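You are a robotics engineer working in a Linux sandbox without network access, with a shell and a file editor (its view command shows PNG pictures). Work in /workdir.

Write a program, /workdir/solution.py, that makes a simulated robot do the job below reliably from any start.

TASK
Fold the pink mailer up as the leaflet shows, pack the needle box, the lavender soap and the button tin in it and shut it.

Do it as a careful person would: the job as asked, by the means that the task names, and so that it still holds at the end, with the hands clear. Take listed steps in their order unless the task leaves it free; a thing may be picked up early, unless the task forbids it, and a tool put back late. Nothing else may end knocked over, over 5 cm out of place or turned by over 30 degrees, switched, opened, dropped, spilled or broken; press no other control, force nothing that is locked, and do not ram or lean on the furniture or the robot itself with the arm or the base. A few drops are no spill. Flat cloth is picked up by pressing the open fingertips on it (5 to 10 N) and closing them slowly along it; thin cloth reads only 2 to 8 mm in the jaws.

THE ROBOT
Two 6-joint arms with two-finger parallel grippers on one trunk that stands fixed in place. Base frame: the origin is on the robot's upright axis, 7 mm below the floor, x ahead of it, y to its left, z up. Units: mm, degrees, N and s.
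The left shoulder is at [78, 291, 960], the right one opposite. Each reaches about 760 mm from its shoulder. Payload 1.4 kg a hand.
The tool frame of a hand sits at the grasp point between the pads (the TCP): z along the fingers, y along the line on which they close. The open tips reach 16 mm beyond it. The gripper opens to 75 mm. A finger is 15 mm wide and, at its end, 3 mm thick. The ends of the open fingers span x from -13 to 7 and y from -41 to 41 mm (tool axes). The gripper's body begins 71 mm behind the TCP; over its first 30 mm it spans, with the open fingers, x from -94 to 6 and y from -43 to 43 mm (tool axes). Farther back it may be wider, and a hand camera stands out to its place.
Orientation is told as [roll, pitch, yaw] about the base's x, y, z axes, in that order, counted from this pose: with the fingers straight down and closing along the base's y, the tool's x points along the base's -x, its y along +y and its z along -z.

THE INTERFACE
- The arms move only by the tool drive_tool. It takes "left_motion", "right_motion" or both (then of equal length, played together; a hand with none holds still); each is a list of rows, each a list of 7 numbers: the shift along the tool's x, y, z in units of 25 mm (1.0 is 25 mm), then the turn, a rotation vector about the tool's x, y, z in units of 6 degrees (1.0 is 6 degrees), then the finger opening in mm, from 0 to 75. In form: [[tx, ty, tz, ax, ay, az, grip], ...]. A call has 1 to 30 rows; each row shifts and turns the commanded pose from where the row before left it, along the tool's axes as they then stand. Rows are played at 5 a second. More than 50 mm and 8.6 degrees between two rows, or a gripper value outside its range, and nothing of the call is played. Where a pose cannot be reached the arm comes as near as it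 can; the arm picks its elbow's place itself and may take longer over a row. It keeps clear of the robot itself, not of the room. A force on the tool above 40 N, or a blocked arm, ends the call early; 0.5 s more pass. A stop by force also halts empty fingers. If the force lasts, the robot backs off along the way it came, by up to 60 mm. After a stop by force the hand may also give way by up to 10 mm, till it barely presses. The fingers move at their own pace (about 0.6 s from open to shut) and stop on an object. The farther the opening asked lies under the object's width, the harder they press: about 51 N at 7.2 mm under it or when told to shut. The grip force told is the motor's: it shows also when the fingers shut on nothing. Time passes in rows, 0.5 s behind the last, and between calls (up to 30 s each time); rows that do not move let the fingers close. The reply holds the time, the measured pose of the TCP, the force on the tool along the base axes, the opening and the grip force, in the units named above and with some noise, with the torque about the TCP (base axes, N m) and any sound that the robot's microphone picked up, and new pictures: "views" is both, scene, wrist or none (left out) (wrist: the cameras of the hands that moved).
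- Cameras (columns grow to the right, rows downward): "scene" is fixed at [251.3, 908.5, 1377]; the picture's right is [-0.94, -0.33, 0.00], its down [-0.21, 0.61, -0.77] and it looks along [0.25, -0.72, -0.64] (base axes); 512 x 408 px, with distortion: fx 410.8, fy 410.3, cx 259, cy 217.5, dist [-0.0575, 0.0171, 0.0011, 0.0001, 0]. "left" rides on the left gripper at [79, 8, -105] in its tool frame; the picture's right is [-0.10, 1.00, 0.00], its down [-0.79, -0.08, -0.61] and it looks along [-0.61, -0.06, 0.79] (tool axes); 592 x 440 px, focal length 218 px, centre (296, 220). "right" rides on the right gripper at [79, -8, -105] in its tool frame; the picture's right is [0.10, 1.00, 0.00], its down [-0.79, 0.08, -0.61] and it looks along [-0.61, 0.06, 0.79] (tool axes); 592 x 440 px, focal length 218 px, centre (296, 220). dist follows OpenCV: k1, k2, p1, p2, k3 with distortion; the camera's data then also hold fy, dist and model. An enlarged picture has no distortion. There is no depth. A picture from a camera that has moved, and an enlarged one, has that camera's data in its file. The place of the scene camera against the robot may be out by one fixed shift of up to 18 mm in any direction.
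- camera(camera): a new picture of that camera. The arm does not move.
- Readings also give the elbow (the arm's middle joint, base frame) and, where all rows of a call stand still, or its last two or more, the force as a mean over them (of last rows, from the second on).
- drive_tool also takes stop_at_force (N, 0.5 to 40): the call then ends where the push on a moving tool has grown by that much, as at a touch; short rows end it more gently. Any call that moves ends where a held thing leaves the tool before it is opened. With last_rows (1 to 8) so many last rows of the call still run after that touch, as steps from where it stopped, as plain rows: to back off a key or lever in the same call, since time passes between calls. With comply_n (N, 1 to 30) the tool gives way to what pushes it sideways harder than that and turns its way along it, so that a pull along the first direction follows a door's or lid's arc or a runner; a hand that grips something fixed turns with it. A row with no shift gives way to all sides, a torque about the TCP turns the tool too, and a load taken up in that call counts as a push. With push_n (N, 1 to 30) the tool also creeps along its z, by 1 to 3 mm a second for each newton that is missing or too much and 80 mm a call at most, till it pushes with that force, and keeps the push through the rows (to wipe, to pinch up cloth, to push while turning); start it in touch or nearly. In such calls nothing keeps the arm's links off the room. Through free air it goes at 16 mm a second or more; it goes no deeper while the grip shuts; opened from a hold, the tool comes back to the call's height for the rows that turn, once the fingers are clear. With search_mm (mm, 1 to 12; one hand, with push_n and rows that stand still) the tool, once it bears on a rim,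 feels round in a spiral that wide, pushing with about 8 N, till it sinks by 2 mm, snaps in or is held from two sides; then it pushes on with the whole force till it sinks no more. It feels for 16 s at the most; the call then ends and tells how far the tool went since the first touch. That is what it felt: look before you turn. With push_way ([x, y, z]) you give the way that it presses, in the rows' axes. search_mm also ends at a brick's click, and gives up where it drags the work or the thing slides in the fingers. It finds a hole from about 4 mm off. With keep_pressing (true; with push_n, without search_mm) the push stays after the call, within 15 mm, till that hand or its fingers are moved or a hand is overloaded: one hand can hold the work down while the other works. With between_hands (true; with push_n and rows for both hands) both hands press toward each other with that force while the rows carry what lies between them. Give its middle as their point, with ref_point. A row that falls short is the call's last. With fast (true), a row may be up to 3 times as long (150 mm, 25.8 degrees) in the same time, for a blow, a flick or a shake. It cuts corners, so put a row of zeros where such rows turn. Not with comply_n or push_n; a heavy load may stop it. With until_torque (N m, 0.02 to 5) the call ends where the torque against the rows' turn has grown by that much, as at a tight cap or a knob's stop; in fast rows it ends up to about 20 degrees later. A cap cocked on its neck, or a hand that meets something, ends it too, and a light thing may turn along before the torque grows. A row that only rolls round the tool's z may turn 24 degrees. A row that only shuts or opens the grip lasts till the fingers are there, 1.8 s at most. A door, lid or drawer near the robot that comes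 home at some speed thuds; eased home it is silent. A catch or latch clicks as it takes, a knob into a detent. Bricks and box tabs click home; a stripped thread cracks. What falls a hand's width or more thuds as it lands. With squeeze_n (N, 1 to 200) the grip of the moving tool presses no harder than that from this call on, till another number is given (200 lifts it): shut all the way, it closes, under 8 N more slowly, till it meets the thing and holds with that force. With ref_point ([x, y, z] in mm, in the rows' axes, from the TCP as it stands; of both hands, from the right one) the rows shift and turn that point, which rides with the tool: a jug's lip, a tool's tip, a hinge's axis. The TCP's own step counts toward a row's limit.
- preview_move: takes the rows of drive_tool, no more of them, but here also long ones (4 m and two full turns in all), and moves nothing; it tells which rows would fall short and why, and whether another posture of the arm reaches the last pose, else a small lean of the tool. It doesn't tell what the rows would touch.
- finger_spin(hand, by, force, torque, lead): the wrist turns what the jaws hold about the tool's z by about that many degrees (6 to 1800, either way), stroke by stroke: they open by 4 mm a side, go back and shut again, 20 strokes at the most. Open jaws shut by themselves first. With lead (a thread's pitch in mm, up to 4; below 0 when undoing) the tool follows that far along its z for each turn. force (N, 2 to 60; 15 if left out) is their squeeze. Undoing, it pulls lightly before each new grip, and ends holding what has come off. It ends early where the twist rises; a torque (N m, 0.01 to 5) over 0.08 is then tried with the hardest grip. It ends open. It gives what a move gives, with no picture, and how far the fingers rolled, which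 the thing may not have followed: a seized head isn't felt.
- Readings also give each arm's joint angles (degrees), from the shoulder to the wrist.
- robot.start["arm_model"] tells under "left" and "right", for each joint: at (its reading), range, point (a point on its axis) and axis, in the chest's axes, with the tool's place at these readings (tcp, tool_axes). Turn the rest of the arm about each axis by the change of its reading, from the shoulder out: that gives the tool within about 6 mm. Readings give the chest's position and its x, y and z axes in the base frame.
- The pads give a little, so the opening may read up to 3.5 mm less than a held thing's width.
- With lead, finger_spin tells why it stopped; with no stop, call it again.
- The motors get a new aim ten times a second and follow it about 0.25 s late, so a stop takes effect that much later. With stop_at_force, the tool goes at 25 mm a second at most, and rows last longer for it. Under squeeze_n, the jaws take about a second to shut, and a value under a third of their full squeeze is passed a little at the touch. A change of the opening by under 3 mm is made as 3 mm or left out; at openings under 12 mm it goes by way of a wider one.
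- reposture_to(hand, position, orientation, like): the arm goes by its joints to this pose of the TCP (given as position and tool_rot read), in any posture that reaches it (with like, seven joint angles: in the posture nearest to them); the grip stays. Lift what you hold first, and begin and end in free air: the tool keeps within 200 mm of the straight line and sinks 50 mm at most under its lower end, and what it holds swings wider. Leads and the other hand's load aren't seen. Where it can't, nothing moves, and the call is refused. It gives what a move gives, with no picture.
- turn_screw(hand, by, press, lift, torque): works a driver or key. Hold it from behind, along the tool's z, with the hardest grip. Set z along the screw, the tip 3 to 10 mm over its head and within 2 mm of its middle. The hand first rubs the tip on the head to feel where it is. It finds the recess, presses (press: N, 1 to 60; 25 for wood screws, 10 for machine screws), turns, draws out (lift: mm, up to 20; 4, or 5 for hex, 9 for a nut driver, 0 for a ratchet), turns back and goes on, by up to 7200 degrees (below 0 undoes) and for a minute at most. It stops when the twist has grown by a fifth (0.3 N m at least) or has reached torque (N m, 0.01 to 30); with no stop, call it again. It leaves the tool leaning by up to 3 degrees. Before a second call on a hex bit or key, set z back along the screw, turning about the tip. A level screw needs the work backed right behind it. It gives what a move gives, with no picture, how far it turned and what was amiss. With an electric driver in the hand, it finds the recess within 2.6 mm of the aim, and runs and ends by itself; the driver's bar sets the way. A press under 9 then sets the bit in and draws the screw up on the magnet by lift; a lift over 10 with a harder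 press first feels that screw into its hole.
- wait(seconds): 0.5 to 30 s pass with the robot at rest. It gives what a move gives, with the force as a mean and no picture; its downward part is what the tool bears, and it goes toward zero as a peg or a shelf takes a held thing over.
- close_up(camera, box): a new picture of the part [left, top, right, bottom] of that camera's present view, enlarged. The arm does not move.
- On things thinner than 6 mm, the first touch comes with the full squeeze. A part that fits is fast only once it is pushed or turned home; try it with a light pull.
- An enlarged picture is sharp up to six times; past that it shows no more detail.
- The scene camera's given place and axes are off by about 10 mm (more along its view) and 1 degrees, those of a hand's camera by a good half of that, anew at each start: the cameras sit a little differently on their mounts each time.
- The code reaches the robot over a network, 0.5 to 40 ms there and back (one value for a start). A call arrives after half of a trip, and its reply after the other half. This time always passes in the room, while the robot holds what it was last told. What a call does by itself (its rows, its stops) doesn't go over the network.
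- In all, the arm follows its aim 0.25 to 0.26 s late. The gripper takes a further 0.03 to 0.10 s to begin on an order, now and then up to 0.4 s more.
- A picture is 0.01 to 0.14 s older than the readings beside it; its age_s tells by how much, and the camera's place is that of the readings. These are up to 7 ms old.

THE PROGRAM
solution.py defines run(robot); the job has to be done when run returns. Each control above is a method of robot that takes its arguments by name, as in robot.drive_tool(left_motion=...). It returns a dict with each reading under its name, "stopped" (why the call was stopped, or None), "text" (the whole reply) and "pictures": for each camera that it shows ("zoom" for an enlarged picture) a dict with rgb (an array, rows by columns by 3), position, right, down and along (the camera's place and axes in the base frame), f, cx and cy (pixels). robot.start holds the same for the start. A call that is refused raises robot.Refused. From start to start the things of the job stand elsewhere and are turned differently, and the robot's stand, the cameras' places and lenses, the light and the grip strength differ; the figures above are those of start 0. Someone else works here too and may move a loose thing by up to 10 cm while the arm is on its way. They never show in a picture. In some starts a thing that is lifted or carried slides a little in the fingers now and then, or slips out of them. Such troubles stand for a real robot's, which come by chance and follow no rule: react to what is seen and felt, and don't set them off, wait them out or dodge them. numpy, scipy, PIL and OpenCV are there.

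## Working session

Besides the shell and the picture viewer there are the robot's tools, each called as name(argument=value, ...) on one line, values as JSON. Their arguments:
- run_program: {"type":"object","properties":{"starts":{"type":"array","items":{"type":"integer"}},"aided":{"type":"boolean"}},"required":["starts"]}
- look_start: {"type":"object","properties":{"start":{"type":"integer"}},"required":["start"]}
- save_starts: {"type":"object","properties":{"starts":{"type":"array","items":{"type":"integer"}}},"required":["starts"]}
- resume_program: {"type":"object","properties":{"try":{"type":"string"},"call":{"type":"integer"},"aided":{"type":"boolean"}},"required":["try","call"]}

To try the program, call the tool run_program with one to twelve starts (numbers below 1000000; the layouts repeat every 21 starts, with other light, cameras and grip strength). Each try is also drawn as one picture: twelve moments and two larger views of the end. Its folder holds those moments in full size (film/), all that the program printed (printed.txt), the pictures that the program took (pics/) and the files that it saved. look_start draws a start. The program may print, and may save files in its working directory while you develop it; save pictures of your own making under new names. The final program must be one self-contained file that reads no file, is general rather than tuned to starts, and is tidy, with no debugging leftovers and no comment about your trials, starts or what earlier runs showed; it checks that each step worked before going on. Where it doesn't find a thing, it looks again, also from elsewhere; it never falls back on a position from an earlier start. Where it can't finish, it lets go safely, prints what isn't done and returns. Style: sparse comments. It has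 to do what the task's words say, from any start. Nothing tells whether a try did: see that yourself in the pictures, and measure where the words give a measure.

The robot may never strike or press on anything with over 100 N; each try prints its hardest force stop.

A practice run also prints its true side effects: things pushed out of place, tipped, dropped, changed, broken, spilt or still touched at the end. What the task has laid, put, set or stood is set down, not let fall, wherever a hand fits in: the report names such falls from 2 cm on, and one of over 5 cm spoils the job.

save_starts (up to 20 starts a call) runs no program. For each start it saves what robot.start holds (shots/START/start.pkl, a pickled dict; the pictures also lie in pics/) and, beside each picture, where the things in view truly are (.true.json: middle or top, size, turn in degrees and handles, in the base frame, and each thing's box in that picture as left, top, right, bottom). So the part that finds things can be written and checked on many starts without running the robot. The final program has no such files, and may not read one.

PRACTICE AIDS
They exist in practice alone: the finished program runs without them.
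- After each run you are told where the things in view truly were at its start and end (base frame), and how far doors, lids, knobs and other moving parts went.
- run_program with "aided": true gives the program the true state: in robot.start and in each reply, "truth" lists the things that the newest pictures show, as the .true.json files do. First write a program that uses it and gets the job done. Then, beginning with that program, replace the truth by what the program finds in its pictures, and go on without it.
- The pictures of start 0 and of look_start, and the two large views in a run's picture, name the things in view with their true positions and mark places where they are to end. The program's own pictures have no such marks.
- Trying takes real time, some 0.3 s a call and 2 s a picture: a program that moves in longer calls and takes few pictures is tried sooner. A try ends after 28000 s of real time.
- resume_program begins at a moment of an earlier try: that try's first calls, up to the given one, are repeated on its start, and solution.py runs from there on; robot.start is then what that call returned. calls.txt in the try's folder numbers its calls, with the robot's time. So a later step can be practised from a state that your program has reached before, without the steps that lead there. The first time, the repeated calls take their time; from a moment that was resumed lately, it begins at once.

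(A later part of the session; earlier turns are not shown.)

View /workdir/start0/pics/000_scene.png

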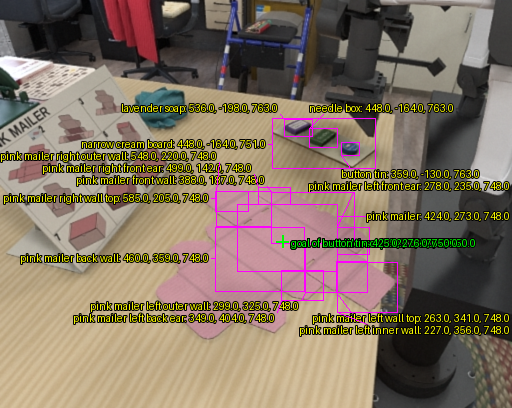

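```bash
cd /workdir && ./build.sh && cat > exp/an23.py <<'E'
exec(open('/workdir/exp/off.py').read())
import re
log=pickle.load(open('runs/023_start19/log.pkl','rb'))
print(len(log)); print(log[0][3]); print(log[-1][3])
for k,qL,Q,t in log:
    mm=re.search(r'row (\d+): ([^;)]*)',t)
    B=balls('left',qL,0)
    if not mm: 
        q=Q[-1]; tag='none'
    else:
        q=Q[int(mm[1])-1]; tag=mm[1]+' '+mm[2][-22:]
    P=balls('right',q,0)
    if k<3:
        D=distance.cdist(P,B)-BALL_RADIUS-BALL_RADIUS[:,None];i,j=np.unravel_index(D.argmin(),D.shape)
        print(k,tag,round(D.min()),i,j)
    else:
        D=box_distance(P,*PLATE)-BALL_RADIUS;i=D.argmin();print(k,tag,round(D.min()),i,P[i].round())
print(len(HAND))
E
python3 exp/an23.py
```

```text
120
right hand would fall short: row 25, 26, 27, 28, 29, 30 (row 25: the arm would meet the other arm; short by 3.0 mm and 1.0 degrees; no clear posture reaches the last pose from here; it does with the tool turned by [14.0, 4.0, -3.0] degrees about the base axes)
every row is in reach
0 25 uld meet the other arm 5 73 67
0 23 uld meet the other arm 2 56 67
0 22 uld meet the other arm -2 45 67
0 24 uld meet the other arm 4 50 67
0 21 uld meet the other arm 6 43 67
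0 25 uld meet the other arm 2 66 67
0 25 uld meet the other arm 1 67 67
0 21 uld meet the other arm 5 53 67
0 none -16 65 48
0 23 uld meet the other arm 8 53 67
0 26 uld meet the other arm -2 66 67
0 25 uld meet the other arm 2 56 67
0 29 uld meet the other arm -12 67 48
0 25 uld meet the other arm 0 53 67
0 24 uld meet the other arm 1 50 67
0 none -16 65 51
0 24 uld meet the other arm 5 59 67
0 24 uld meet the other arm 4 59 67
0 26 uld meet the other arm 0 59 36
0 29 uld meet the other arm -11 35 60
0 24 uld meet the other arm 4 42 67
0 30 uld meet the other arm -16 50 21
0 25 uld meet the other arm 0 67 67
0 22 uld meet the other arm 18 73 67
0 25 uld meet the other arm 7 50 73
0 23 uld meet the other arm 5 47 67
0 23 uld meet the other arm 7 67 67
0 none -16 65 66
0 none -16 21 21
0 28 uld meet the other arm -10 65 48
1 24 uld meet the other arm 3 59 67
1 19 uld meet the other arm -2 59 67
1 21 uld meet the other arm 13 66 67
1 23 uld meet the other arm 4 65 42
1 none -16 73 67
1 none -17 73 67
1 none -15 65 50
1 24 uld meet the other arm 3 66 67
1 27 uld meet the other arm -5 71 67
1 26 uld meet the other arm 0 62 67
1 28 uld meet the other arm -7 44 59
1 none -15 65 60
1 25 uld meet the other arm 3 59 67
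1 none -16 65 60
1 25 uld meet the other arm 2 60 67
1 26 uld meet the other arm 0 72 67
1 23 uld meet the other arm 15 72 67
1 20 uld meet the other arm 3 61 67
1 29 uld meet the other arm -12 71 67
1 25 uld meet the other arm 2 59 67
1 24 uld meet the other arm 1 72 67
1 25 uld meet the other arm 1 56 67
1 26 uld meet the other arm 3 72 73
1 25 uld meet the other arm -1 59 67
1 30 uld meet the other arm -16 65 67
1 26 uld meet the other arm -3 66 67
1 25 uld meet the other arm 5 60 67
1 26 uld meet the other arm -3 66 67
1 22 uld meet the other arm 11 73 67
1 26 uld meet the other arm -4 65 50
2 23 uld meet the other arm -4 21 67
2 25 uld meet the other arm 2 50 67
2 26 uld meet the other arm 4 67 51
2 23 uld meet the other arm 5 50 67
2 none -15 50 57
2 none -15 65 67
2 none -16 65 65
2 29 uld meet the other arm -13 73 65
2 30 uld meet the other arm -15 65 67
2 25 uld meet the other arm 2 50 67
2 27 uld meet the other arm -5 66 54
2 none -17 24 60
2 22 uld meet the other arm 0 65 63
2 26 uld meet the other arm -6 50 67
2 24 uld meet the other arm 6 39 67
2 none -15 65 67
2 none -16 45 57
2 25 uld meet the other arm 4 56 67
2 19 uld meet the other arm 9 50 67
2 23 uld meet the other arm 8 67 67
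2 24 uld meet the other arm 3 67 67
2 25 uld meet the other arm -11 37 57
2 28 uld meet the other arm -7 66 65
2 26 uld meet the other arm 1 50 54
2 none -15 58 65
2 22 uld meet the other arm -1 21 67
2 none -17 65 65
2 none -15 65 65
2 none -15 56 54
2 25 uld meet the other arm 3 53 67
3 19  meet the robot's body 4 44 [ 199. -179.  849.]
3 19  meet the robot's body 4 64 [ 196. -210.  904.]
3 20  meet the robot's body -12 47 [174.  41. 888.]
3 none -16 65 [195. 199. 878.]
3 none -15 65 [167. -16. 906.]
3 none -15 65 [ 148. -102.  906.]
3 none -15 65 [129. -65. 906.]
3 21  meet the robot's body -7 41 [185. -52. 863.]
3 29  meet the robot's body -14 50 [174. 155. 857.]
3 none -16 65 [190.  -9. 903.]
3 none -16 65 [195.  26. 862.]
3 none -17 65 [ 194. -109.  862.]
3 none -15 65 [186. -54. 906.]
3 22  meet the robot's body -3 59 [ 196. -161.  871.]
3 none -16 73 [210.  75. 903.]
3 none -16 65 [ 195. -142.  860.]
3 none -17 66 [204. -84. 885.]
3 17  meet the robot's body -10 20 [181.  38. 891.]
3 21  meet the robot's body -7 41 [ 183. -100.  866.]
3 none -15 65 [ 196. -197.  892.]
3 27  meet the robot's body 12 65 [176.  66. 813.]
3 27  meet the robot's body -14 52 [181.  84. 891.]
3 none -15 66 [204. -90. 904.]
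3 23  meet the robot's body 16 61 [233.  -8. 848.]
3 30  meet the robot's body -15 72 [206. -16. 896.]
3 25  meet the robot's body -14 59 [ 177. -105.  856.]
3 none -16 73 [209.  47. 905.]
3 29  meet the robot's body -14 56 [176. -26. 865.]
3 23  meet the robot's body -11 50 [ 188. -100.  885.]
3 none -16 65 [188.   5. 905.]
66
```

```bash
cd /workdir && python3 - <<'E'
import re
p='src/20_arm.py';s=open(p).read()
s=s.replace("""            if self.reply['stopped']:
                for arm in plans:
                    arm.restart()
                raise Trouble(self.reply['stopped'])
""","""            hitch = self.reply['stopped'] or next((key for key in self.reply if 'out of reach' in key), None)
            if hitch:
                for arm in plans:
                    arm.restart()
                raise Trouble(hitch)
""")
open(p,'w').write(s)
p='src/45_plan.py';s=open(p).read()
s=s.replace("36, 36, 48, 42, 36, 36, 36, 42]","38, 38, 48, 42, 36, 36, 42, 48]")
s=s.replace("""        return balls(arm.side, solve(arm.side, *arm.aim)[0], arm.grip)
""","""        return [balls(arm.side, solve(arm.side, *pose)[0], arm.grip) for pose in (arm.aim, arm.command)]
""")
s=s.replace("[self.body(self.rig.other(arm))]","self.body(self.rig.other(arm))")
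open(p,'w').write(s)
p='src/60_work.py';s=open(p).read()
s=s.replace("[self.planner.body(self.rig.other(arm))]","self.planner.body(self.rig.other(arm))").replace("[self.planner.body(self.holder)]","self.planner.body(self.holder)")
open(p,'w').write(s)
E
cat > exp/e17.py <<'E'
def run(robot):
    rig,H,m=resume(robot,'021_start19/a');L,R=rig.arms
    def arc(a,**k):
        sh=m.folded({'front':max(a,m['front'])});return dict(at=m.folded({'front':a}).on('front',40,-118,-5)[0],shape=sh,touch=['front'],step=8,a=a,wish=lambda R:(np.maximum(angle_to(R[...,2],sh.on('front',0,0)[1][:,2])-max(80,140-a),0)/6)**2,**k)
    m['front']=max(m['front'],25)
    pts=[dict(at=m.at(40,-140,12),shape=m)]+[arc(a) for a in(8,30,50,70,90,110,125,140)]
    n,arm,path=H.prepare([pts],[(-40,10),(0,10),(40,10),(0,30),(-70,10)],20)
    for p in path: print(p.get('a'),p['q'],p['axes'][:,2]@m.axes,p['axes'][:,0]@m.axes)
    print(m.local(H.holder.aim[0]),H.holder.aim[1][:,2]@m.axes,H.holder.aim[1][:,0]@m.axes)
    H.follow(arm,path[:2])
    for p in path[2:]: rig.move(arm,p,views='wrist');show(rig,arm,m,p['a'])
    keep(H,'a')
    nrm=m.folded({'front':140}).on('front',0,0)[1][:,2]
    for f in(4,8):
        rig.move(arm,dict(push=f*nrm,rows=3),views='wrist');show(rig,arm,m,f'push{f}')
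    for hold in(25,50,100,0):
        rig.move(arm,dict(push=0*Z),*[dict(p,step=20) for p in path[:2:-1]],views='wrist');show(rig,arm,m,'rel')
        if hold: rig.move(arm,*[dict(p,step=15) for p in path[3:]],dict(push=8*nrm,rows=2),dict(rows=hold),views='wrist');show(rig,arm,m,'held')
    peek(H);keep(H,'b')
E
./build.sh exp/e17.py && python3 exp/dry.py
```

```text
   plans [(112, 0, 'r', False), (11, 0, 'l', True), (1, 0, 'r', True)]
None [ 64.9  39.4 108.3  -1.5 -22.7  20.9] [-0.4  0.5 -0.8] [ 0.6 -0.5 -0.6]
8 [ 62.1  41.7 106.6  -3.2 -21.1  18.4] [-0.4  0.5 -0.8] [ 0.6 -0.5 -0.6]
30 [ 63.5  37.6 115.6 -17.3 -26.4  15.6] [-0.5  0.6 -0.6] [ 0.5 -0.4 -0.8]
50 [ 61.8  35.3 114.1 -14.2 -25.2  14.3] [-0.5  0.6 -0.6] [ 0.5 -0.4 -0.8]
70 [ 59.5  34.5 112.1 -12.  -23.6  12.5] [-0.5  0.6 -0.6] [ 0.5 -0.4 -0.8]
90 [ 56.9  35.  109.6 -10.9 -21.7  10.5] [-0.5  0.6 -0.6] [ 0.5 -0.4 -0.8]
110 [ 54.3  36.9 107.1 -10.9 -19.8   8.6] [-0.5  0.6 -0.6] [ 0.5 -0.4 -0.8]
125 [ 52.5  38.9 105.3 -11.5 -18.5   7.3] [-0.5  0.6 -0.6] [ 0.5 -0.4 -0.8]
140 [ 51.1  41.4 103.7 -12.7 -17.5   6.3] [-0.5  0.6 -0.6] [ 0.5 -0.4 -0.8]
[-40.   10.    1.4] [ 0.1 -0.1 -1. ] [-0.  -1.   0.1]Traceback (most recent call last):
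  File "/workdir/exp/dry.py", line 28, in <module>
    run(fake);print('dry ok, sim time',round(fake.t))
    ~~~^^^^^^
  File "<string>", line 1047, in run
  File "<string>", line 966, in follow
  File "<string>", line 898, in travel
  File "<string>", line 815, in route
  File "<string>", line 813, in search
Trouble: the right hand finds no free way
```

```bash
cd /workdir && cat > /tmp/d.py <<'E'
import sys
sys.argv=['x']
try:
    exec(open('/workdir/exp/dry.py').read())
except Exception as e:
    tb=sys.exc_info()[2]
    while tb.tb_frame.f_code.co_name!='route': tb=tb.tb_next
    V=tb.tb_frame.f_locals;P=V['self'];arm=V['arm']
    for q in np.linspace(V['start'],V['goal'],12):
        q=q[None];print(q[0],V['lack'](q),P.crowding(arm,q,0,[V['mailer']],[],least=10),P.crowding(arm,q,0,[],V['others'],least=-99),P.crowding(arm,q,0,[],[],least=-99))
E
python3 /tmp/d.py | tail -12
```

```text
[22.2 44.1 99.1 29.7 49.3 38.6] [-11.6] [-11.6] [-53.9] [-53.9]
[26.1 43.7 99.9 26.9 42.8 37. ] [9.] [9.] [-49.3] [-49.3]
[ 30.   43.3 100.8  24.   36.2  35.4] [13.8] [13.8] [-33.8] [-33.8]
[ 33.8  42.8 101.6  21.2  29.7  33.8] [13.2] [13.2] [-20.8] [-20.8]
[ 37.7  42.4 102.4  18.4  23.1  32.2] [15.4] [15.4] [-10.3] [-10.3]
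[ 41.6  42.  103.3  15.5  16.6  30.6] [19.7] [19.7] [-2.7] [-2.7]
[ 45.5  41.6 104.1  12.7  10.   29. ] [19.3] [19.3] [2.] [2.]
[ 49.4  41.1 104.9   9.8   3.5  27.4] [15.6] [15.6] [3.8] [3.8]
[ 53.3  40.7 105.8   7.   -3.1  25.8] [14.7] [14.7] [2.8] [2.8]
[ 57.2  40.3 106.6   4.2  -9.6  24.2] [12.7] [12.7] [-1.] [-1.]
[ 61.1  39.8 107.4   1.3 -16.2  22.6] [9.] [9.] [-7.2] [-7.2]
[ 64.9  39.4 108.3  -1.5 -22.7  20.9] [-2.8] [-2.8] [-6.8] [-6.8]
```

```bash
cd /workdir && python3 - <<'E'
p='src/45_plan.py';s=open(p).read()
a=s.index("    def route(");b=s.index("def span(")
s=s[:a]+'''    def route(self, arm, goal, mailer, grip=None):
        """Waypoints through free air from the arm's aim to a posture."""
        ends, others = np.array([solve(arm.side, *arm.aim)[0], goal]), self.body(self.rig.other(arm))
        grip = arm.grip if grip is None else grip
        tight = self.crowding(arm, ends, grip, [mailer], others, least=10)

        def free(a, b):
            q = np.linspace(a, b, int(span(a, b).max() / 1.6) + 2)
            allowed = np.maximum((tight + 1 - span(q[..., None, :], ends) / 2).max(-1), -3)
            return (self.crowding(arm, q, grip, [mailer], others, least=10) <= allowed).all(0)

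        stops, trail = [ends[0]], self.connect(ends, free)
        while trail:
            reached = max(i for i, stop in enumerate(trail) if i == 0 or free(stops[-1], stop))
            stops, trail = stops + [trail[reached]], trail[reached + 1:]
        postures = np.vstack([np.linspace(a, b, int(span(a, b) / 6.5) + 2)[1:] for a, b in zip(stops, stops[1:])])
        return [dict(at=at, axes=axes, step=45, push=0 * Z, grip=grip)
                for at, axes in zip(*chain(arm.side, postures)[:2])]

    def connect(self, ends, free):
        """Grow a tree of free moves from each end till they meet; returns the postures after the first."""
        trees = [[[end]] for end in ends]
        for attempt in range(60):
            tips = [np.array([branch[-1] for branch in tree]) for tree in trees]
            gaps = span(tips[0][:, None], tips[1]) * self.chance.uniform(0.4, 1, (len(tips[0]), len(tips[1])))
            near, far = np.unravel_index(np.argsort(gaps, axis=None)[:6], gaps.shape)
            for i in np.nonzero(free(tips[0][near], tips[1][far]))[0]:
                return trees[0][near[i]][1:] + trees[1][far[i]][::-1]
            for tree, nodes in zip(trees, tips):
                lures = ends.mean(0) + [0, -15, 0, 0, 0, 0] + self.chance.normal(0, [25, 20, 25, 35, 35, 45], (25, 6))
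                lures = np.clip(lures, np.maximum(JOINT_LOW + 6, [-180, -180, 35, -180, -180, -180]), JOINT_HIGH - 6)
                parents = span(lures[:, None], nodes).argmin(1)
                share = self.chance.uniform(4, 22, 25) / span(lures, nodes[parents])
                grown = nodes[parents] + (lures - nodes[parents]) * np.minimum(share, 1)[:, None]
                tree += [tree[parents[i]] + [grown[i]] for i in np.nonzero(free(nodes[parents], grown))[0][:10]]
        raise Trouble('a hand finds no free way')


'''+s[b:]
open(p,'w').write(s)
E
sed -i 's/for attempt in range(60)/for _ in range(60)/' src/45_plan.py
./build.sh exp/e17.py && time python3 exp/dry.py | tail -3
```

```text
26  
== state b call 98
dry ok, sim time 77
real	0m4.697s
user	0m6.058s
sys	0m0.194s
```

resume_program(try="runs/021_start19", call=72, aided=true)

```text
start 19: the program ran to its end; ended at 258 s after 26 calls; force stops 0; side effects: swap box is still touched; picture: runs/024_start19/film.png
truly, at the start (base frame, mm): pink mailer middle [446.0, 123.0, 751.0], turned -93.0 degrees; needle box middle [478.0, -289.0, 766.0], turned 49.0 degrees; pink mailer inside top [450.0, 123.0, 753.0], turned -93.0 degrees; lavender soap middle [411.0, -222.0, 766.0], turned 40.0 degrees; button tin middle [545.0, -357.0, 766.0], turned 45.0 degrees; pink mailer right front ear middle [349.0, 8.0, 751.0], turned to -0.0 degrees (shut 90.0, open 0.0); pink mailer front wall middle [353.0, 128.0, 751.0], turned to 0.0 degrees (shut 90.0, open 0.0); pink mailer right outer wall middle [439.0, -11.0, 751.0], turned to -0.0 degrees (shut 90.0, open 0.0); pink mailer left front ear middle [360.0, 248.0, 751.0], turned to -0.0 degrees (shut 90.0, open 0.0); pink mailer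 right wall top middle [438.0, -51.0, 751.0], turned to 0.0 degrees (shut 90.0, open 0.0); pink mailer right inner wall middle [436.0, -90.0, 751.0], turned to 0.0 degrees (shut 90.0, open 0.0); pink mailer left outer wall middle [452.0, 258.0, 751.0], turned to -0.0 degrees (shut 90.0, open 0.0); pink mailer right back ear middle [532.0, -1.0, 751.0], turned to 0.0 degrees (shut 90.0, open 0.0); pink mailer back wall middle [539.0, 119.0, 751.0], turned to -0.0 degrees (shut 90.0, open 0.0); pink mailer left wall top middle [454.0, 298.0, 751.0], turned to 0.0 degrees (shut 90.0, open 0.0); pink mailer left back ear middle [543.0, 239.0, 751.0], turned to 0.0 degrees (shut 90.0, open 0.0)
truly, at the end (base frame, mm): pink mailer middle [500.0, 133.0, 751.0], turned -86.0 degrees; needle box middle [478.0, -289.0, 766.0], turned 49.0 degrees; pink mailer inside top [504.0, 133.0, 753.0], turned -86.0 degrees; lavender soap middle [411.0, -222.0, 766.0], turned 40.0 degrees; button tin middle [545.0, -357.0, 766.0], turned 45.0 degrees; pink mailer front wall middle [410.0, 126.0, 763.0], turned to 18.6 degrees (shut 90.0, open 0.0); pink mailer left outer wall middle [489.0, 267.0, 751.0], turned to 0.0 degrees (shut 90.0, open 0.0); pink mailer back wall middle [593.0, 140.0, 751.0], turned to 0.0 degrees (shut 90.0, open 0.0); pink mailer left front ear middle [401.0, 246.0, 763.0], turned to 0.0 degrees (shut 90.0, open 0.0); pink mailer left back ear middle [582.0, 260.0, 751.0], turned to 0.1 degrees (shut 90.0, open 0.0); pink mailer right front ear middle [424.0, 10.0, 775.0], turned to 30.3 degrees (shut 90.0, open 0.0); pink mailer left wall top middle [486.0, 307.0, 751.0], turned to -0.0 degrees (shut 90.0, open 0.0); pink mailer left inner wall middle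 [483.0, 346.0, 751.0], turned to -0.0 degrees (shut 90.0, open 0.0); pink mailer right outer wall middle [511.0, -2.0, 751.0], turned to 0.0 degrees (shut 90.0, open 0.0); pink mailer right back ear middle [601.0, 20.0, 751.0], turned to 0.1 degrees (shut 90.0, open 0.0); pink mailer lid middle [684.0, 147.0, 751.0], turned to -0.0 degrees (shut 90.0, open 0.0)
truly, parts that move: pink mailer right front ear turns from 90 (shut) to 0 (open) degrees: -0 at the start, -0 to 30.7 on the way, 30.3 at the end; pink mailer front wall turns from 90 (shut) to 0 (open) degrees: 0 at the start, 0 to 41.1 on the way, 18.6 at the end; pink mailer right outer wall turns from 90 (shut) to 0 (open) degrees: -0 at the start, -0 to -0 on the way, 0 at the end; pink mailer left front ear turns from 90 (shut) to 0 (open) degrees: -0 at the start, -0 to -0 on the way, 0 at the end; pink mailer right wall top turns from 90 (shut) to 0 (open) degrees: 0 at the start, 0 to 0.1 on the way, 0.1 at the end; pink mailer right inner wall turns from 90 (shut) to 0 (open) degrees: 0 at the start, 0 to 0 on the way, -0 at the end; pink mailer left outer wall turns from 90 (shut) to 0 (open) degrees: -0 at the start, -0 to -0 on the way, 0 at the end; pink mailer right back ear turns from 90 (shut) to 0 (open) degrees: 0 at the start, 0 to 0.1 on the way, 0.1 at the end
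.7 106.6  -3.2 -21.1  18.4] [-0.4  0.5 -0.8] [ 0.6 -0.5 -0.6]
30 [ 63.5  37.6 115.6 -17.3 -26.4  15.6] [-0.5  0.6 -0.6] [ 0.5 -0.4 -0.8]
50 [ 61.8  35.3 114.1 -14.2 -25.2  14.3] [-0.5  0.6 -0.6] [ 0.5 -0.4 -0.8]
70 [ 59.5  34.5 112.1 -12.  -23.6  12.5] [-0.5  0.6 -0.6] [ 0.5 -0.4 -0.8]
90 [ 56.9  35.  109.6 -10.9 -21.7  10.5] [-0.5  0.6 -0.6] [ 0.5 -0.4 -0.8]
110 [ 54.3  36.9 107.1 -10.9 -19.8   8.6] [-0.5  0.6 -0.6] [ 0.5 -0.4 -0.8]
125 [ 52.5  38.9 105.3 -11.5 -18.5   7.3] [-0.5  0.6 -0.6] [ 0.5 -0.4 -0.8]
140 [ 51.1  41.4 103.7 -12.7 -17.5   6.3] [-0.5  0.6 -0.6] [ 0.5 -0.4 -0.8]
[-40.   10.    1.4] [ 0.1 -0.1 -1. ] [-0.  -1.   0.1]
4 30 r [  40.1 -124.5   17.7] e [  0.1 -12.2  -8.7] F [-4.7  0.3 -2.5]  T [452, 131, 751] y-98 front=22 fe+=31
5 50 r [  40.7 -116.2   31.5] e [  0.7 -16.3 -12.4] F [ 0.3 -3.7 -4.7]  T [452, 131, 751] y-98 front=34 fe+=31
6 70 r [  41.7 -109.8   39.3] e [  1.7 -27.6 -16.8] F [ 3.3 -6.2 -4.2]  T [452, 131, 751] y-98 front=41 fe+=31
7 90 r [  44.9 -100.4   39. ] e [  4.9 -38.9 -22.5] F [  8.2 -13.    5.4]  T [460, 130, 751] y-96 front=41 fe+=31
8 110 r [ 48.9 -86.7  33.7] e [  8.9 -46.6 -25.8] F [ 10.1 -13.2   6.3]  T [476, 131, 751] y-92 front=33 fe+=30
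9 125 r [ 52.7 -75.6  19.6] e [ 12.7 -50.3 -33.7] F [ 10.8 -12.9   4.6]  T [492, 132, 751] y-88 front=20 fe+=30
10 140 r [ 56.3 -68.1   7.9] e [ 16.3 -55.5 -35.4] F [ 11.3 -14.4   6.2]  T [500, 133, 751] y-86 front=11 fe+=30
== state a call 82
11 push4 r [ 57.4 -67.8   7. ] e [ 17.4 -55.2 -36.4] F [  8.7 -16.2  10.8]  T [500, 133, 751] y-86 front=11 fe+=30
12 push8 r [ 58.5 -67.7   6.3] e [ 18.5 -55.1 -37.1] F [  9.  -18.8  11.5]  T [500, 133, 751] y-86 front=11 fe+=30
13 rel r [  42.4 -101.9   40.1] e [ 2.4 -2.  -3.7] F [ 0.  -0.2  2.6]  T [500, 133, 751] y-86 front=19 fe+=30
15 held r [64.1 -2.4 21.2] e [ 24.1  10.2 -22.1] F [ 0.8 -1.   1. ]  T [500, 133, 751] y-86 front=19 fe+=30
16 rel r [  43.1 -102.9   38.5] e [ 3.1 -3.1 -5.4] F [0.7 0.8 1.5]  T [500, 133, 751] y-86 front=19 fe+=30
19 held r [66.3 -2.6 19.6] e [ 26.3  10.  -23.7] F [ 2.4 -1.8  2.6]  T [500, 133, 751] y-86 front=19 fe+=30
20 rel r [  41.6 -103.    38.4] e [ 1.6 -3.1 -5.5] F [ 0.1 -0.2  2.1]  T [500, 133, 751] y-86 front=19 fe+=30
24 held r [65.4 -3.2 20.1] e [ 25.4   9.4 -23.2] F [ 1.4 -1.3  1. ]  T [500, 133, 751] y-86 front=19 fe+=30
25 rel r [  43.6 -101.9   38.1] e [ 3.6 -2.1 -5.8] F [-0.7 -0.1  2.2]  T [500, 133, 751] y-86 front=19 fe+=30
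26  T [500, 133, 751] y-86 front=19 fe+=30
== state b call 98
```

```bash
cd /workdir && ls runs/024_start19/pics runs/024_start19/film | head -60; python3 mont.py v/a.png 3 0.9 $(ls runs/024_start19/pics/*right.png | head -6)
```

```text
runs/024_start19/film:
00_176s.png
01_190s.png
02_190s.png
03_200s.png
04_211s.png
05_227s.png
06_227s.png
07_244s.png
08_258s.png
09_258s.png
10_258s.png
11_258s.png

runs/024_start19/pics:
099_right.json
099_right.png
104_right.json
104_right.png
105_right.json
105_right.png
106_right.json
106_right.png
107_right.json
107_right.png
108_right.json
108_right.png
109_right.json
109_right.png
110_right.json
110_right.png
111_right.json
111_right.png
112_right.json
112_right.png
114_right.json
114_right.png
115_right.json
115_right.png
116_right.json
116_right.png
118_right.json
118_right.png
119_right.json
119_right.png
120_right.json
120_right.png
122_right.json
122_right.png
123_right.json
123_right.png
124_right.json
124_right.png
125_right.json
125_right.png
127_right.json
127_right.png
128_right.json
128_right.png
129_right.json
```

View /workdir/v/a.png

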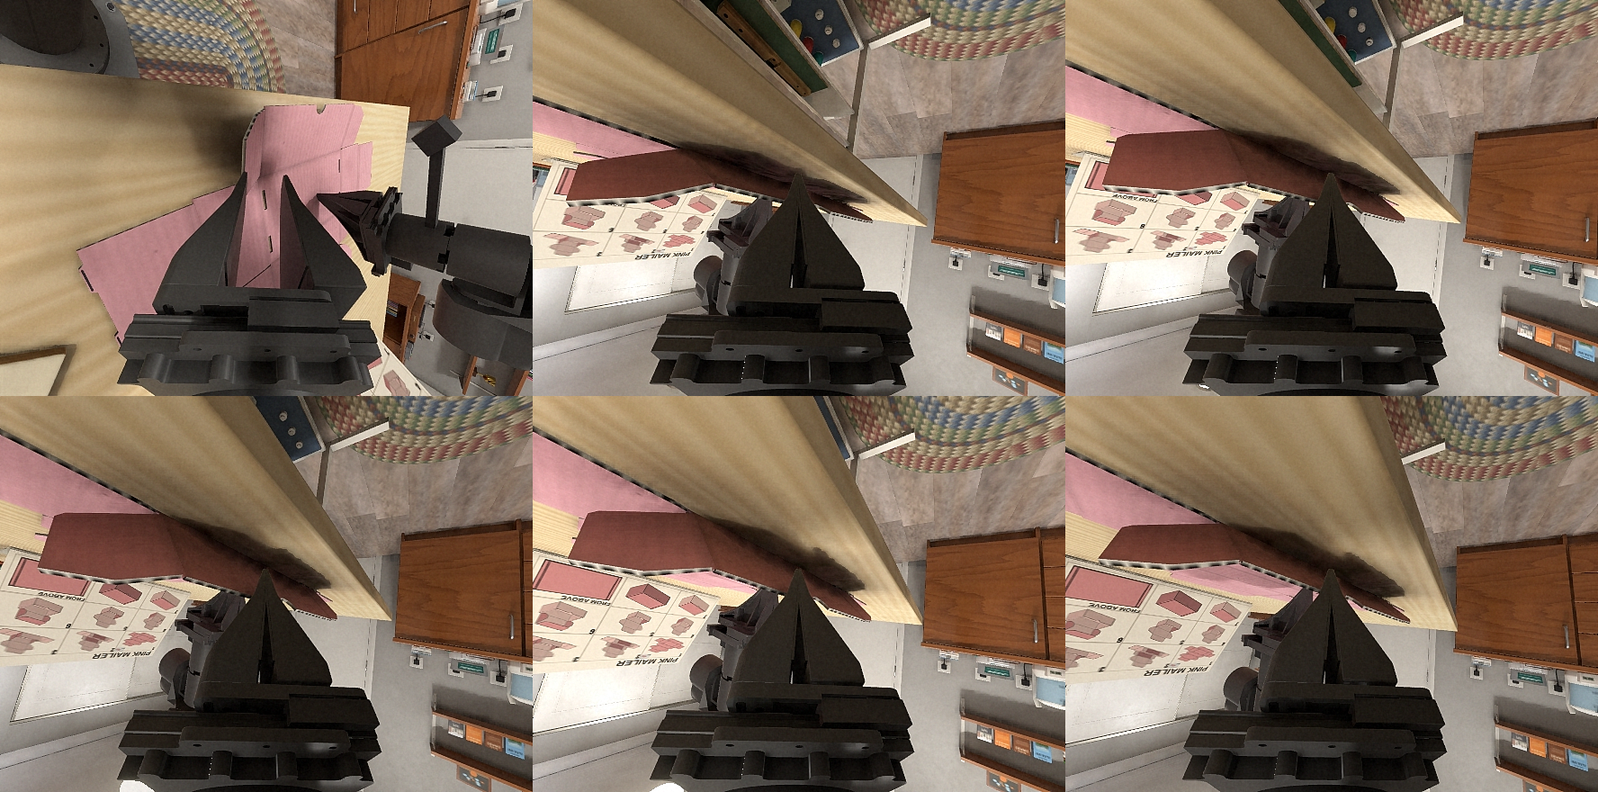

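View /workdir/runs/024_start19/film.png

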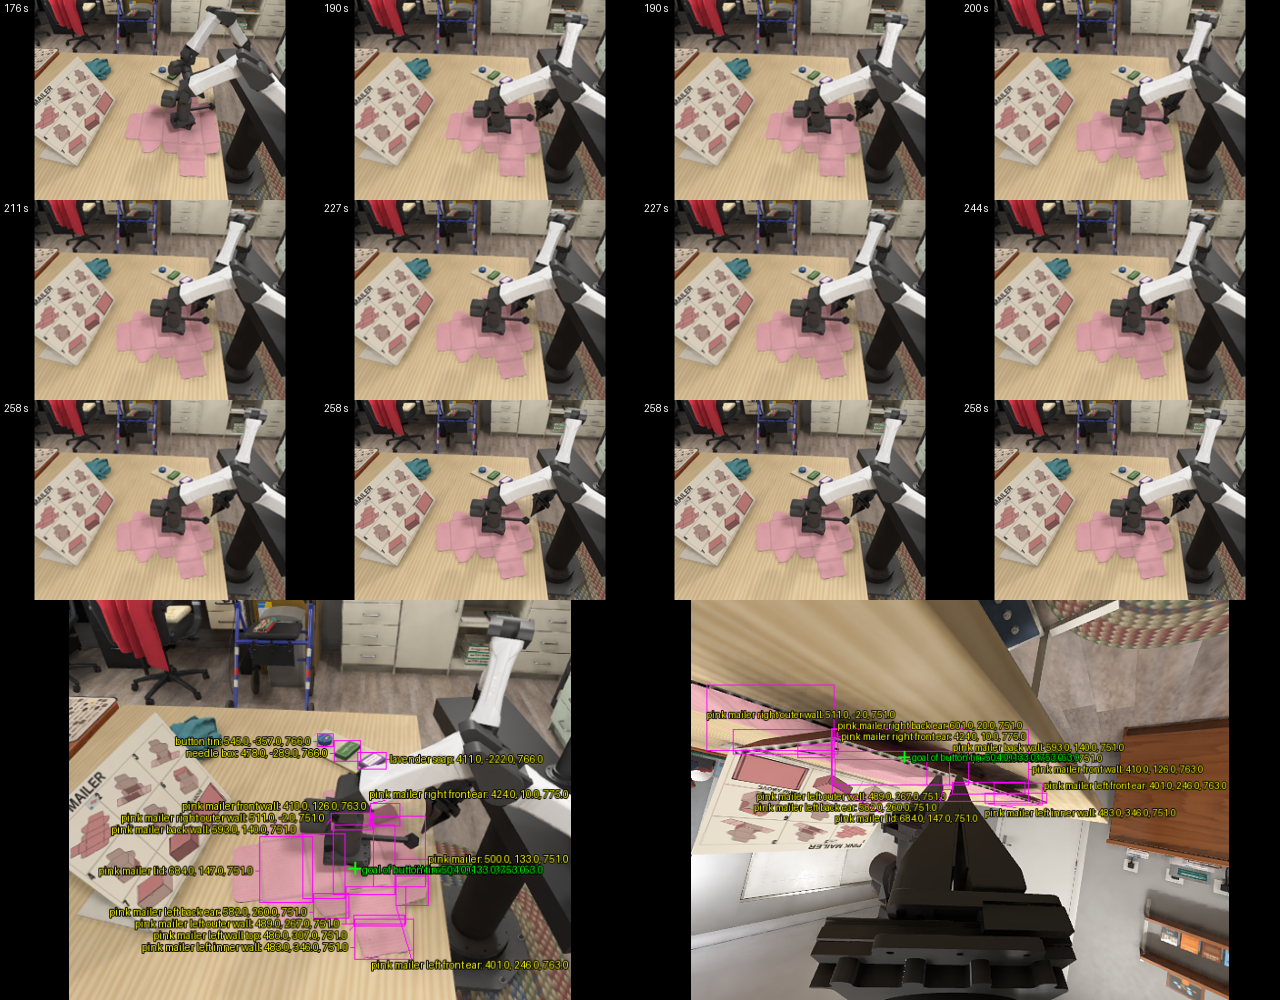

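```bash
cd /workdir && head -14 runs/021_start19/printed.txt | cut -c1-200; ls runs/021_start19/pics/*.png; python3 mont.py v/a.png 3 0.9 $(ls runs/021_start19/pics/*right.png | sed -n 2,7p)
```

```text
3.975989740256174
1  r [ 111.2 -105.4   14.4] e [-2.4 -0.7 -0.2] F [ 3.  -3.   4.5] w2.2 T [452, 132, 751] y-96 fe+=36
2 0 r [ 108.7 -104.3   19.2] e [-2.5  0.7  3. ] F [ 0.9 -0.9 -1.4] w1.9 T [452, 132, 751] y-96 front=1 fe+=45
3 10 r [ 110.  -101.6   21.8] e [-1.3 -0.2 -2.6] F [ 2.  -4.1  1.9] w2.2 T [452, 132, 751] y-96 front=6 fe+=46
4 20 r [110.7 -96.6  29.7] e [-0.6 -0.1 -2.2] F [ 2.1 -5.3  1.6] w1.9 T [452, 132, 751] y-96 front=18 fe+=46
5 30 r [110.8 -92.6  34.8] e [-0.4 -2.2 -3.6] F [ 2.7 -6.2  1.5] w2.2 T [452, 132, 751] y-96 front=26 fe+=46
6 45 r [110.8 -88.7  39.5] e [-0.5 -9.4 -6.3] F [ 3.3 -7.4 -0.6] w2.4 T [451, 132, 751] y-97 front=34 fe+=47
7 60 r [107.4 -85.9  44.2] e [ -3.9 -19.2  -6. ] F [  3.3 -11.5   0.6] w2.4 T [452, 132, 751] y-99 front=42 fe+=50
9 rel T [452, 131, 751] y-98 front=18 fe+=31
== state a call 72
   plans [(92, 0, 'r', False), (11, 0, 'l', True), (1, 0, 'r', True)]
13 30 r [ 80.4 -47.7 101.6] e [40.4 64.5 75.2] F [-4.1  3.1 -0.8]  T [452, 131, 751] y-98 front=18 fe+=31
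14 50 r [ 87.7 -26.9 109.9] e [47.7 73.  66. ] F [ 0.8 -1.3 -3.7]  T [452, 131, 751] y-98 front=18 fe+=31
15 70 r [ 94.8  -7.  119.6] e [54.8 75.3 63.5] F [ 0.6 -1.2 -2.2]  T [452, 131, 751] y-98 front=18 fe+=31
runs/021_start19/pics/086_right.png
runs/021_start19/pics/089_right.png
runs/021_start19/pics/090_right.png
runs/021_start19/pics/091_right.png
runs/021_start19/pics/092_right.png
runs/021_start19/pics/093_right.png
runs/021_start19/pics/094_right.png
runs/021_start19/pics/097_right.png
runs/021_start19/pics/102_right.png
runs/021_start19/pics/103_right.png
runs/021_start19/pics/104_right.png
runs/021_start19/pics/105_right.png
runs/021_start19/pics/106_right.png
runs/021_start19/pics/107_right.png
runs/021_start19/pics/108_right.png
runs/021_start19/pics/109_right.png
runs/021_start19/pics/113_right.png
runs/021_start19/pics/119_right.png
runs/021_start19/pics/125_right.png
runs/021_start19/pics/127_scene.png
```

View /workdir/v/a.png

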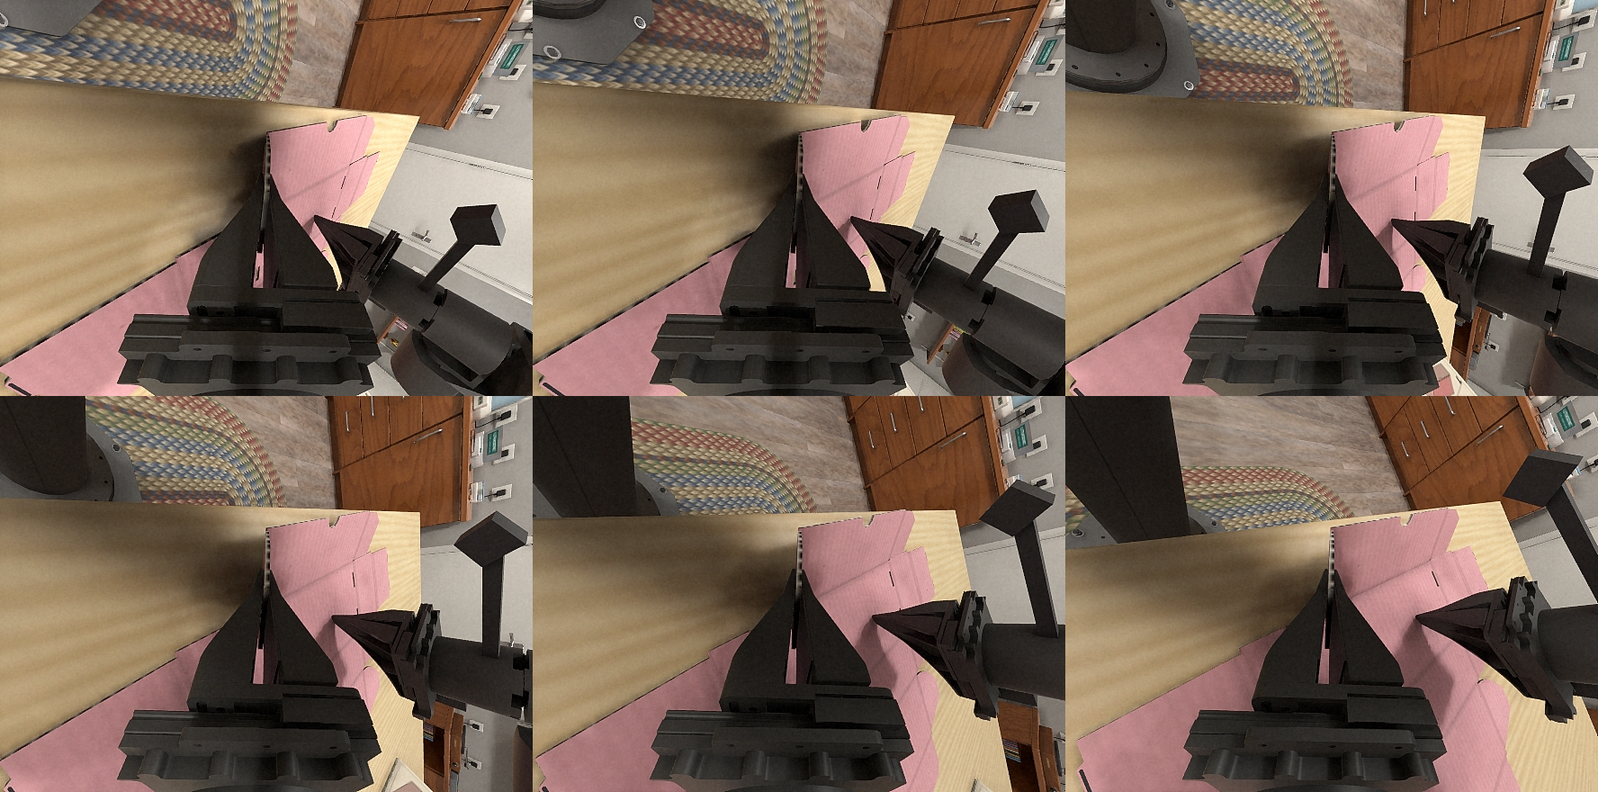

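```bash
cd /workdir && python3 - <<'E'
p='src/20_arm.py';s=open(p).read()
s=s.replace('''    def joints_for(self''','''    def pressing(self, way):
        """How hard the fingertips press one way, from how far they lag behind their aim."""
        levers = torques(self.side, self.q, way)[0]
        return self.push @ way + (self.aim[0] - self.tip) @ way / (1000 * levers @ (levers / STIFFNESS))

    def joints_for(self''')
open(p,'w').write(s)
E
cat > exp/e18.py <<'E'
def run(robot):
    rig,H,m=resume(robot,'021_start19/a');L,R=rig.arms
    def arc(a,**k):
        sh=m.folded({'front':max(a,m['front'])});return dict(at=m.folded({'front':a}).on('front',35,-118,-4)[0],shape=sh,touch=['front'],step=8,a=a,wish=lambda R:(np.maximum(angle_to(R[...,2],sh.on('front',0,0)[1][:,2])-max(80,140-a),0)/6)**2,**k)
    m['front']=max(m['front'],25)
    pts=[dict(at=m.at(35,-140,12),shape=m)]+[arc(a) for a in(8,30,45,60,75,90,105,120,132,142)]
    n,arm,path=H.prepare([pts],[(20,5),(10,5),(0,5),(-20,5)],28);hd=H.holder
    print(m.local(H.holder.aim[0]),H.holder.aim[1][:,2]@m.axes,H.holder.aim[1][:,0]@m.axes);show(rig,hd,m)
    H.follow(arm,path[:2]);F=0;last=20
    for p in path[2:]:
        nrm=p['shape'].on('front',0,0)[1][:,2];F+=.09*(p['a']-last);last=p['a']
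        for i in range(2):
            p['push']=F*nrm
            rig.move_together({arm:[dict(p,rows=3)],hd:[dict(push=-28*Z-.5*F*nrm*[1,1,0],rows=3)]},views='wrist' if i else 'none')
            if i: show(rig,arm,m,f"{p['a']} {F:.1f}")
            F=min(arm.pressing(nrm),F+4,22)
    keep(H,'a')
    for hold in(25,50,100,0):
        rig.move_together({arm:[dict(p,step=20,push=p['push']*np.clip((p['a']-75)/65,0,1)) for p in path[:3:-1]],hd:[dict(push=-28*Z,rows=3)]},views='wrist');show(rig,arm,m,'rel')
        if hold: rig.move(arm,*[dict(p,step=15,push=p['push']*np.clip((p['a']-75)/65,0,1)) for p in path[4:]],dict(rows=hold),views='wrist');show(rig,arm,m,'held')
    peek(H);keep(H,'b')
E
./build.sh exp/e18.py && python3 exp/dry.py
```

```text
   plans [(190, 0, 'r', False), (48, 0, 'l', True), (6, 0, 'r', True)]
[10.   5.   1.4] [ 0.3 -0.2 -0.9] [-0.3 -1.   0.1]
== state a call 93
35  
== state b call 107
dry ok, sim time 84
```

resume_program(try="runs/021_start19", call=72, aided=true)

```text
start 19: the program crashed; ended at 203 s after 14 calls; force stops 0; side effects: swap box is still touched; swap box front is still touched; picture: runs/025_start19/film.png
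truly, at the start (base frame, mm): pink mailer middle [446.0, 123.0, 751.0], turned -93.0 degrees; needle box middle [478.0, -289.0, 766.0], turned 49.0 degrees; pink mailer inside top [450.0, 123.0, 753.0], turned -93.0 degrees; lavender soap middle [411.0, -222.0, 766.0], turned 40.0 degrees; button tin middle [545.0, -357.0, 766.0], turned 45.0 degrees; pink mailer right front ear middle [349.0, 8.0, 751.0], turned to -0.0 degrees (shut 90.0, open 0.0); pink mailer front wall middle [353.0, 128.0, 751.0], turned to 0.0 degrees (shut 90.0, open 0.0); pink mailer right outer wall middle [439.0, -11.0, 751.0], turned to -0.0 degrees (shut 90.0, open 0.0); pink mailer left front ear middle [360.0, 248.0, 751.0], turned to -0.0 degrees (shut 90.0, open 0.0); pink mailer right wall top middle [438.0, -51.0, 751.0], turned to 0.0 degrees (shut 90.0, open 0.0); pink mailer right inner wall middle [436.0, -90.0, 751.0], turned to 0.0 degrees (shut 90.0, open 0.0); pink mailer left outer wall middle [452.0, 258.0, 751.0], turned to -0.0 degrees (shut 90.0, open 0.0); pink mailer right back ear middle [532.0, -1.0, 751.0], turned to 0.0 degrees (shut 90.0, open 0.0); pink mailer back wall middle [539.0, 119.0, 751.0], turned to -0.0 degrees (shut 90.0, open 0.0); pink mailer left wall top middle [454.0, 298.0, 751.0], turned to 0.0 degrees (shut 90.0, open 0.0); pink mailer left back ear middle [543.0, 239.0, 751.0], turned to 0.0 degrees (shut 90.0, open 0.0)
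truly, at the end (base frame, mm): pink mailer middle [452.0, 131.0, 751.0], turned -98.0 degrees; needle box middle [478.0, -289.0, 766.0], turned 49.0 degrees; pink mailer inside top [456.0, 130.0, 753.0], turned -98.0 degrees; lavender soap middle [411.0, -222.0, 766.0], turned 40.0 degrees; button tin middle [545.0, -357.0, 766.0], turned 45.0 degrees; pink mailer front wall middle [396.0, 138.0, 788.0], turned to 88.9 degrees (shut 90.0, open 0.0); pink mailer right front ear middle [392.0, 21.0, 787.0], turned to 30.7 degrees (shut 90.0, open 0.0); pink mailer back wall middle [545.0, 118.0, 751.0], turned to 0.0 degrees (shut 90.0, open 0.0); pink mailer right outer wall middle [434.0, -3.0, 751.0], turned to 0.0 degrees (shut 90.0, open 0.0); pink mailer left front ear middle [412.0, 257.0, 787.0], turned to 0.0 degrees (shut 90.0, open 0.0); pink mailer left outer wall middle [471.0, 264.0, 751.0], turned to 0.1 degrees (shut 90.0, open 0.0); pink mailer right back ear middle [527.0, -1.0, 751.0], turned to 0.0 degrees (shut 90.0, open 0.0); pink mailer left back ear middle [560.0, 237.0, 751.0], turned to 0.1 degrees (shut 90.0, open 0.0); pink mailer right wall top middle [428.0, -43.0, 751.0], turned to 0.1 degrees (shut 90.0, open 0.0); pink mailer left wall top middle [476.0, 304.0, 751.0], turned to -0.0 degrees (shut 90.0, open 0.0); pink mailer lid middle [635.0, 105.0, 751.0], turned to -0.0 degrees (shut 90.0, open 0.0)
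truly, parts that move: pink mailer right front ear turns from 90 (shut) to 0 (open) degrees: -0 at the start, -0 to 30.7 on the way, 30.7 at the end; pink mailer front wall turns from 90 (shut) to 0 (open) degrees: 0 at the start, 0 to 88.9 on the way, 88.9 at the end; pink mailer right outer wall turns from 90 (shut) to 0 (open) degrees: -0 at the start, -0 to -0 on the way, 0 at the end; pink mailer left front ear turns from 90 (shut) to 0 (open) degrees: -0 at the start, -0 to -0 on the way, 0 at the end; pink mailer right wall top turns from 90 (shut) to 0 (open) degrees: 0 at the start, 0 to 0.1 on the way, 0.1 at the end; pink mailer right inner wall turns from 90 (shut) to 0 (open) degrees: 0 at the start, 0 to 0 on the way, -0 at the end; pink mailer left outer wall turns from 90 (shut) to 0 (open) degrees: -0 at the start, -0 to 0.1 on the way, 0.1 at the end; pink mailer right back ear turns from 90 (shut) to 0 (open) degrees: 0 at the start, 0 to 0 on the way, 0 at the end
   plans [(190, 0, 'r', False), (48, 0, 'l', True), (6, 0, 'r', True)]
[10.   5.   1.4] [ 0.3 -0.2 -0.9] [-0.3 -1.   0.1]
2  l [10.1  0.3  0.1] e [ 0.1 -4.7 -1.3] F [-1.7 -3.7 30.8]  T [452, 131, 751] y-98 front=18 fe+=31
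5 30 2.2 r [  34.4 -122.2   24.5] e [ -0.6 -10.4  -2.8] F [-3.3 -1.7 -1.7]  T [452, 131, 751] y-98 front=23 fe+=31
7 45 4.5 r [  35.2 -107.    45.4] e [ 0.2 -4.2  4.7] F [ 4.4 -7.1 -2.1]  T [452, 131, 751] y-98 front=43 fe+=31
9 60 3.5 r [ 35.5 -78.9  65. ] e [ 0.5 11.8 13.8] F [ 2.6 -2.4 -3.2]  T [452, 131, 751] y-98 front=71 fe+=31
11 75 2.2 r [ 35.5 -75.   65.6] e [0.5 1.3 7.2] F [ 2.3 -3.2 -1.4]  T [452, 131, 751] y-98 front=74 fe+=31
13 90 3.4 r [ 35.2 -60.6  61. ] e [ 0.2 -0.1 -0.5] F [ 4.6 -5.4  1.2]  T [452, 131, 751] y-98 front=87 fe+=31
Traceback (most recent call last):
  File "solution.py", line 1057, in run
    rig.move_together({arm:[dict(p,rows=3)],hd:[dict(push=-28*Z-.5*F*nrm*[1,1,0],rows=3)]},views='wrist' if i else 'none')
    ~~~~~~~~~~~~~~~~~^^^^^^^^^^^^^^^^^^^^^^^^^^^^^^^^^^^^^^^^^^^^^^^^^^^^^^^^^^^^^^^^^^^^^^^^^^^^^^^^^^^^^^^^^^^^^^^^^^^^^
  File "solution.py", line 267, in move_together
    raise Trouble(hitch)
<run_path>.Trouble: right hand out of reach, approached as far as the arm can
```

```bash
cd /workdir && cut -c1-170 runs/025_start19/printed.txt
```

```text
   plans [(190, 0, 'r', False), (48, 0, 'l', True), (6, 0, 'r', True)]
[10.   5.   1.4] [ 0.3 -0.2 -0.9] [-0.3 -1.   0.1]
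2  l [10.1  0.3  0.1] e [ 0.1 -4.7 -1.3] F [-1.7 -3.7 30.8]  T [452, 131, 751] y-98 front=18 fe+=31
5 30 2.2 r [  34.4 -122.2   24.5] e [ -0.6 -10.4  -2.8] F [-3.3 -1.7 -1.7]  T [452, 131, 751] y-98 front=23 fe+=31
7 45 4.5 r [  35.2 -107.    45.4] e [ 0.2 -4.2  4.7] F [ 4.4 -7.1 -2.1]  T [452, 131, 751] y-98 front=43 fe+=31
9 60 3.5 r [ 35.5 -78.9  65. ] e [ 0.5 11.8 13.8] F [ 2.6 -2.4 -3.2]  T [452, 131, 751] y-98 front=71 fe+=31
11 75 2.2 r [ 35.5 -75.   65.6] e [0.5 1.3 7.2] F [ 2.3 -3.2 -1.4]  T [452, 131, 751] y-98 front=74 fe+=31
13 90 3.4 r [ 35.2 -60.6  61. ] e [ 0.2 -0.1 -0.5] F [ 4.6 -5.4  1.2]  T [452, 131, 751] y-98 front=87 fe+=31
Traceback (most recent call last):
  File "solution.py", line 1057, in run
    rig.move_together({arm:[dict(p,rows=3)],hd:[dict(push=-28*Z-.5*F*nrm*[1,1,0],rows=3)]},views='wrist' if i else 'none')
    ~~~~~~~~~~~~~~~~~^^^^^^^^^^^^^^^^^^^^^^^^^^^^^^^^^^^^^^^^^^^^^^^^^^^^^^^^^^^^^^^^^^^^^^^^^^^^^^^^^^^^^^^^^^^^^^^^^^^^^
  File "solution.py", line 267, in move_together
    raise Trouble(hitch)
<run_path>.Trouble: right hand out of reach, approached as far as the arm can
```

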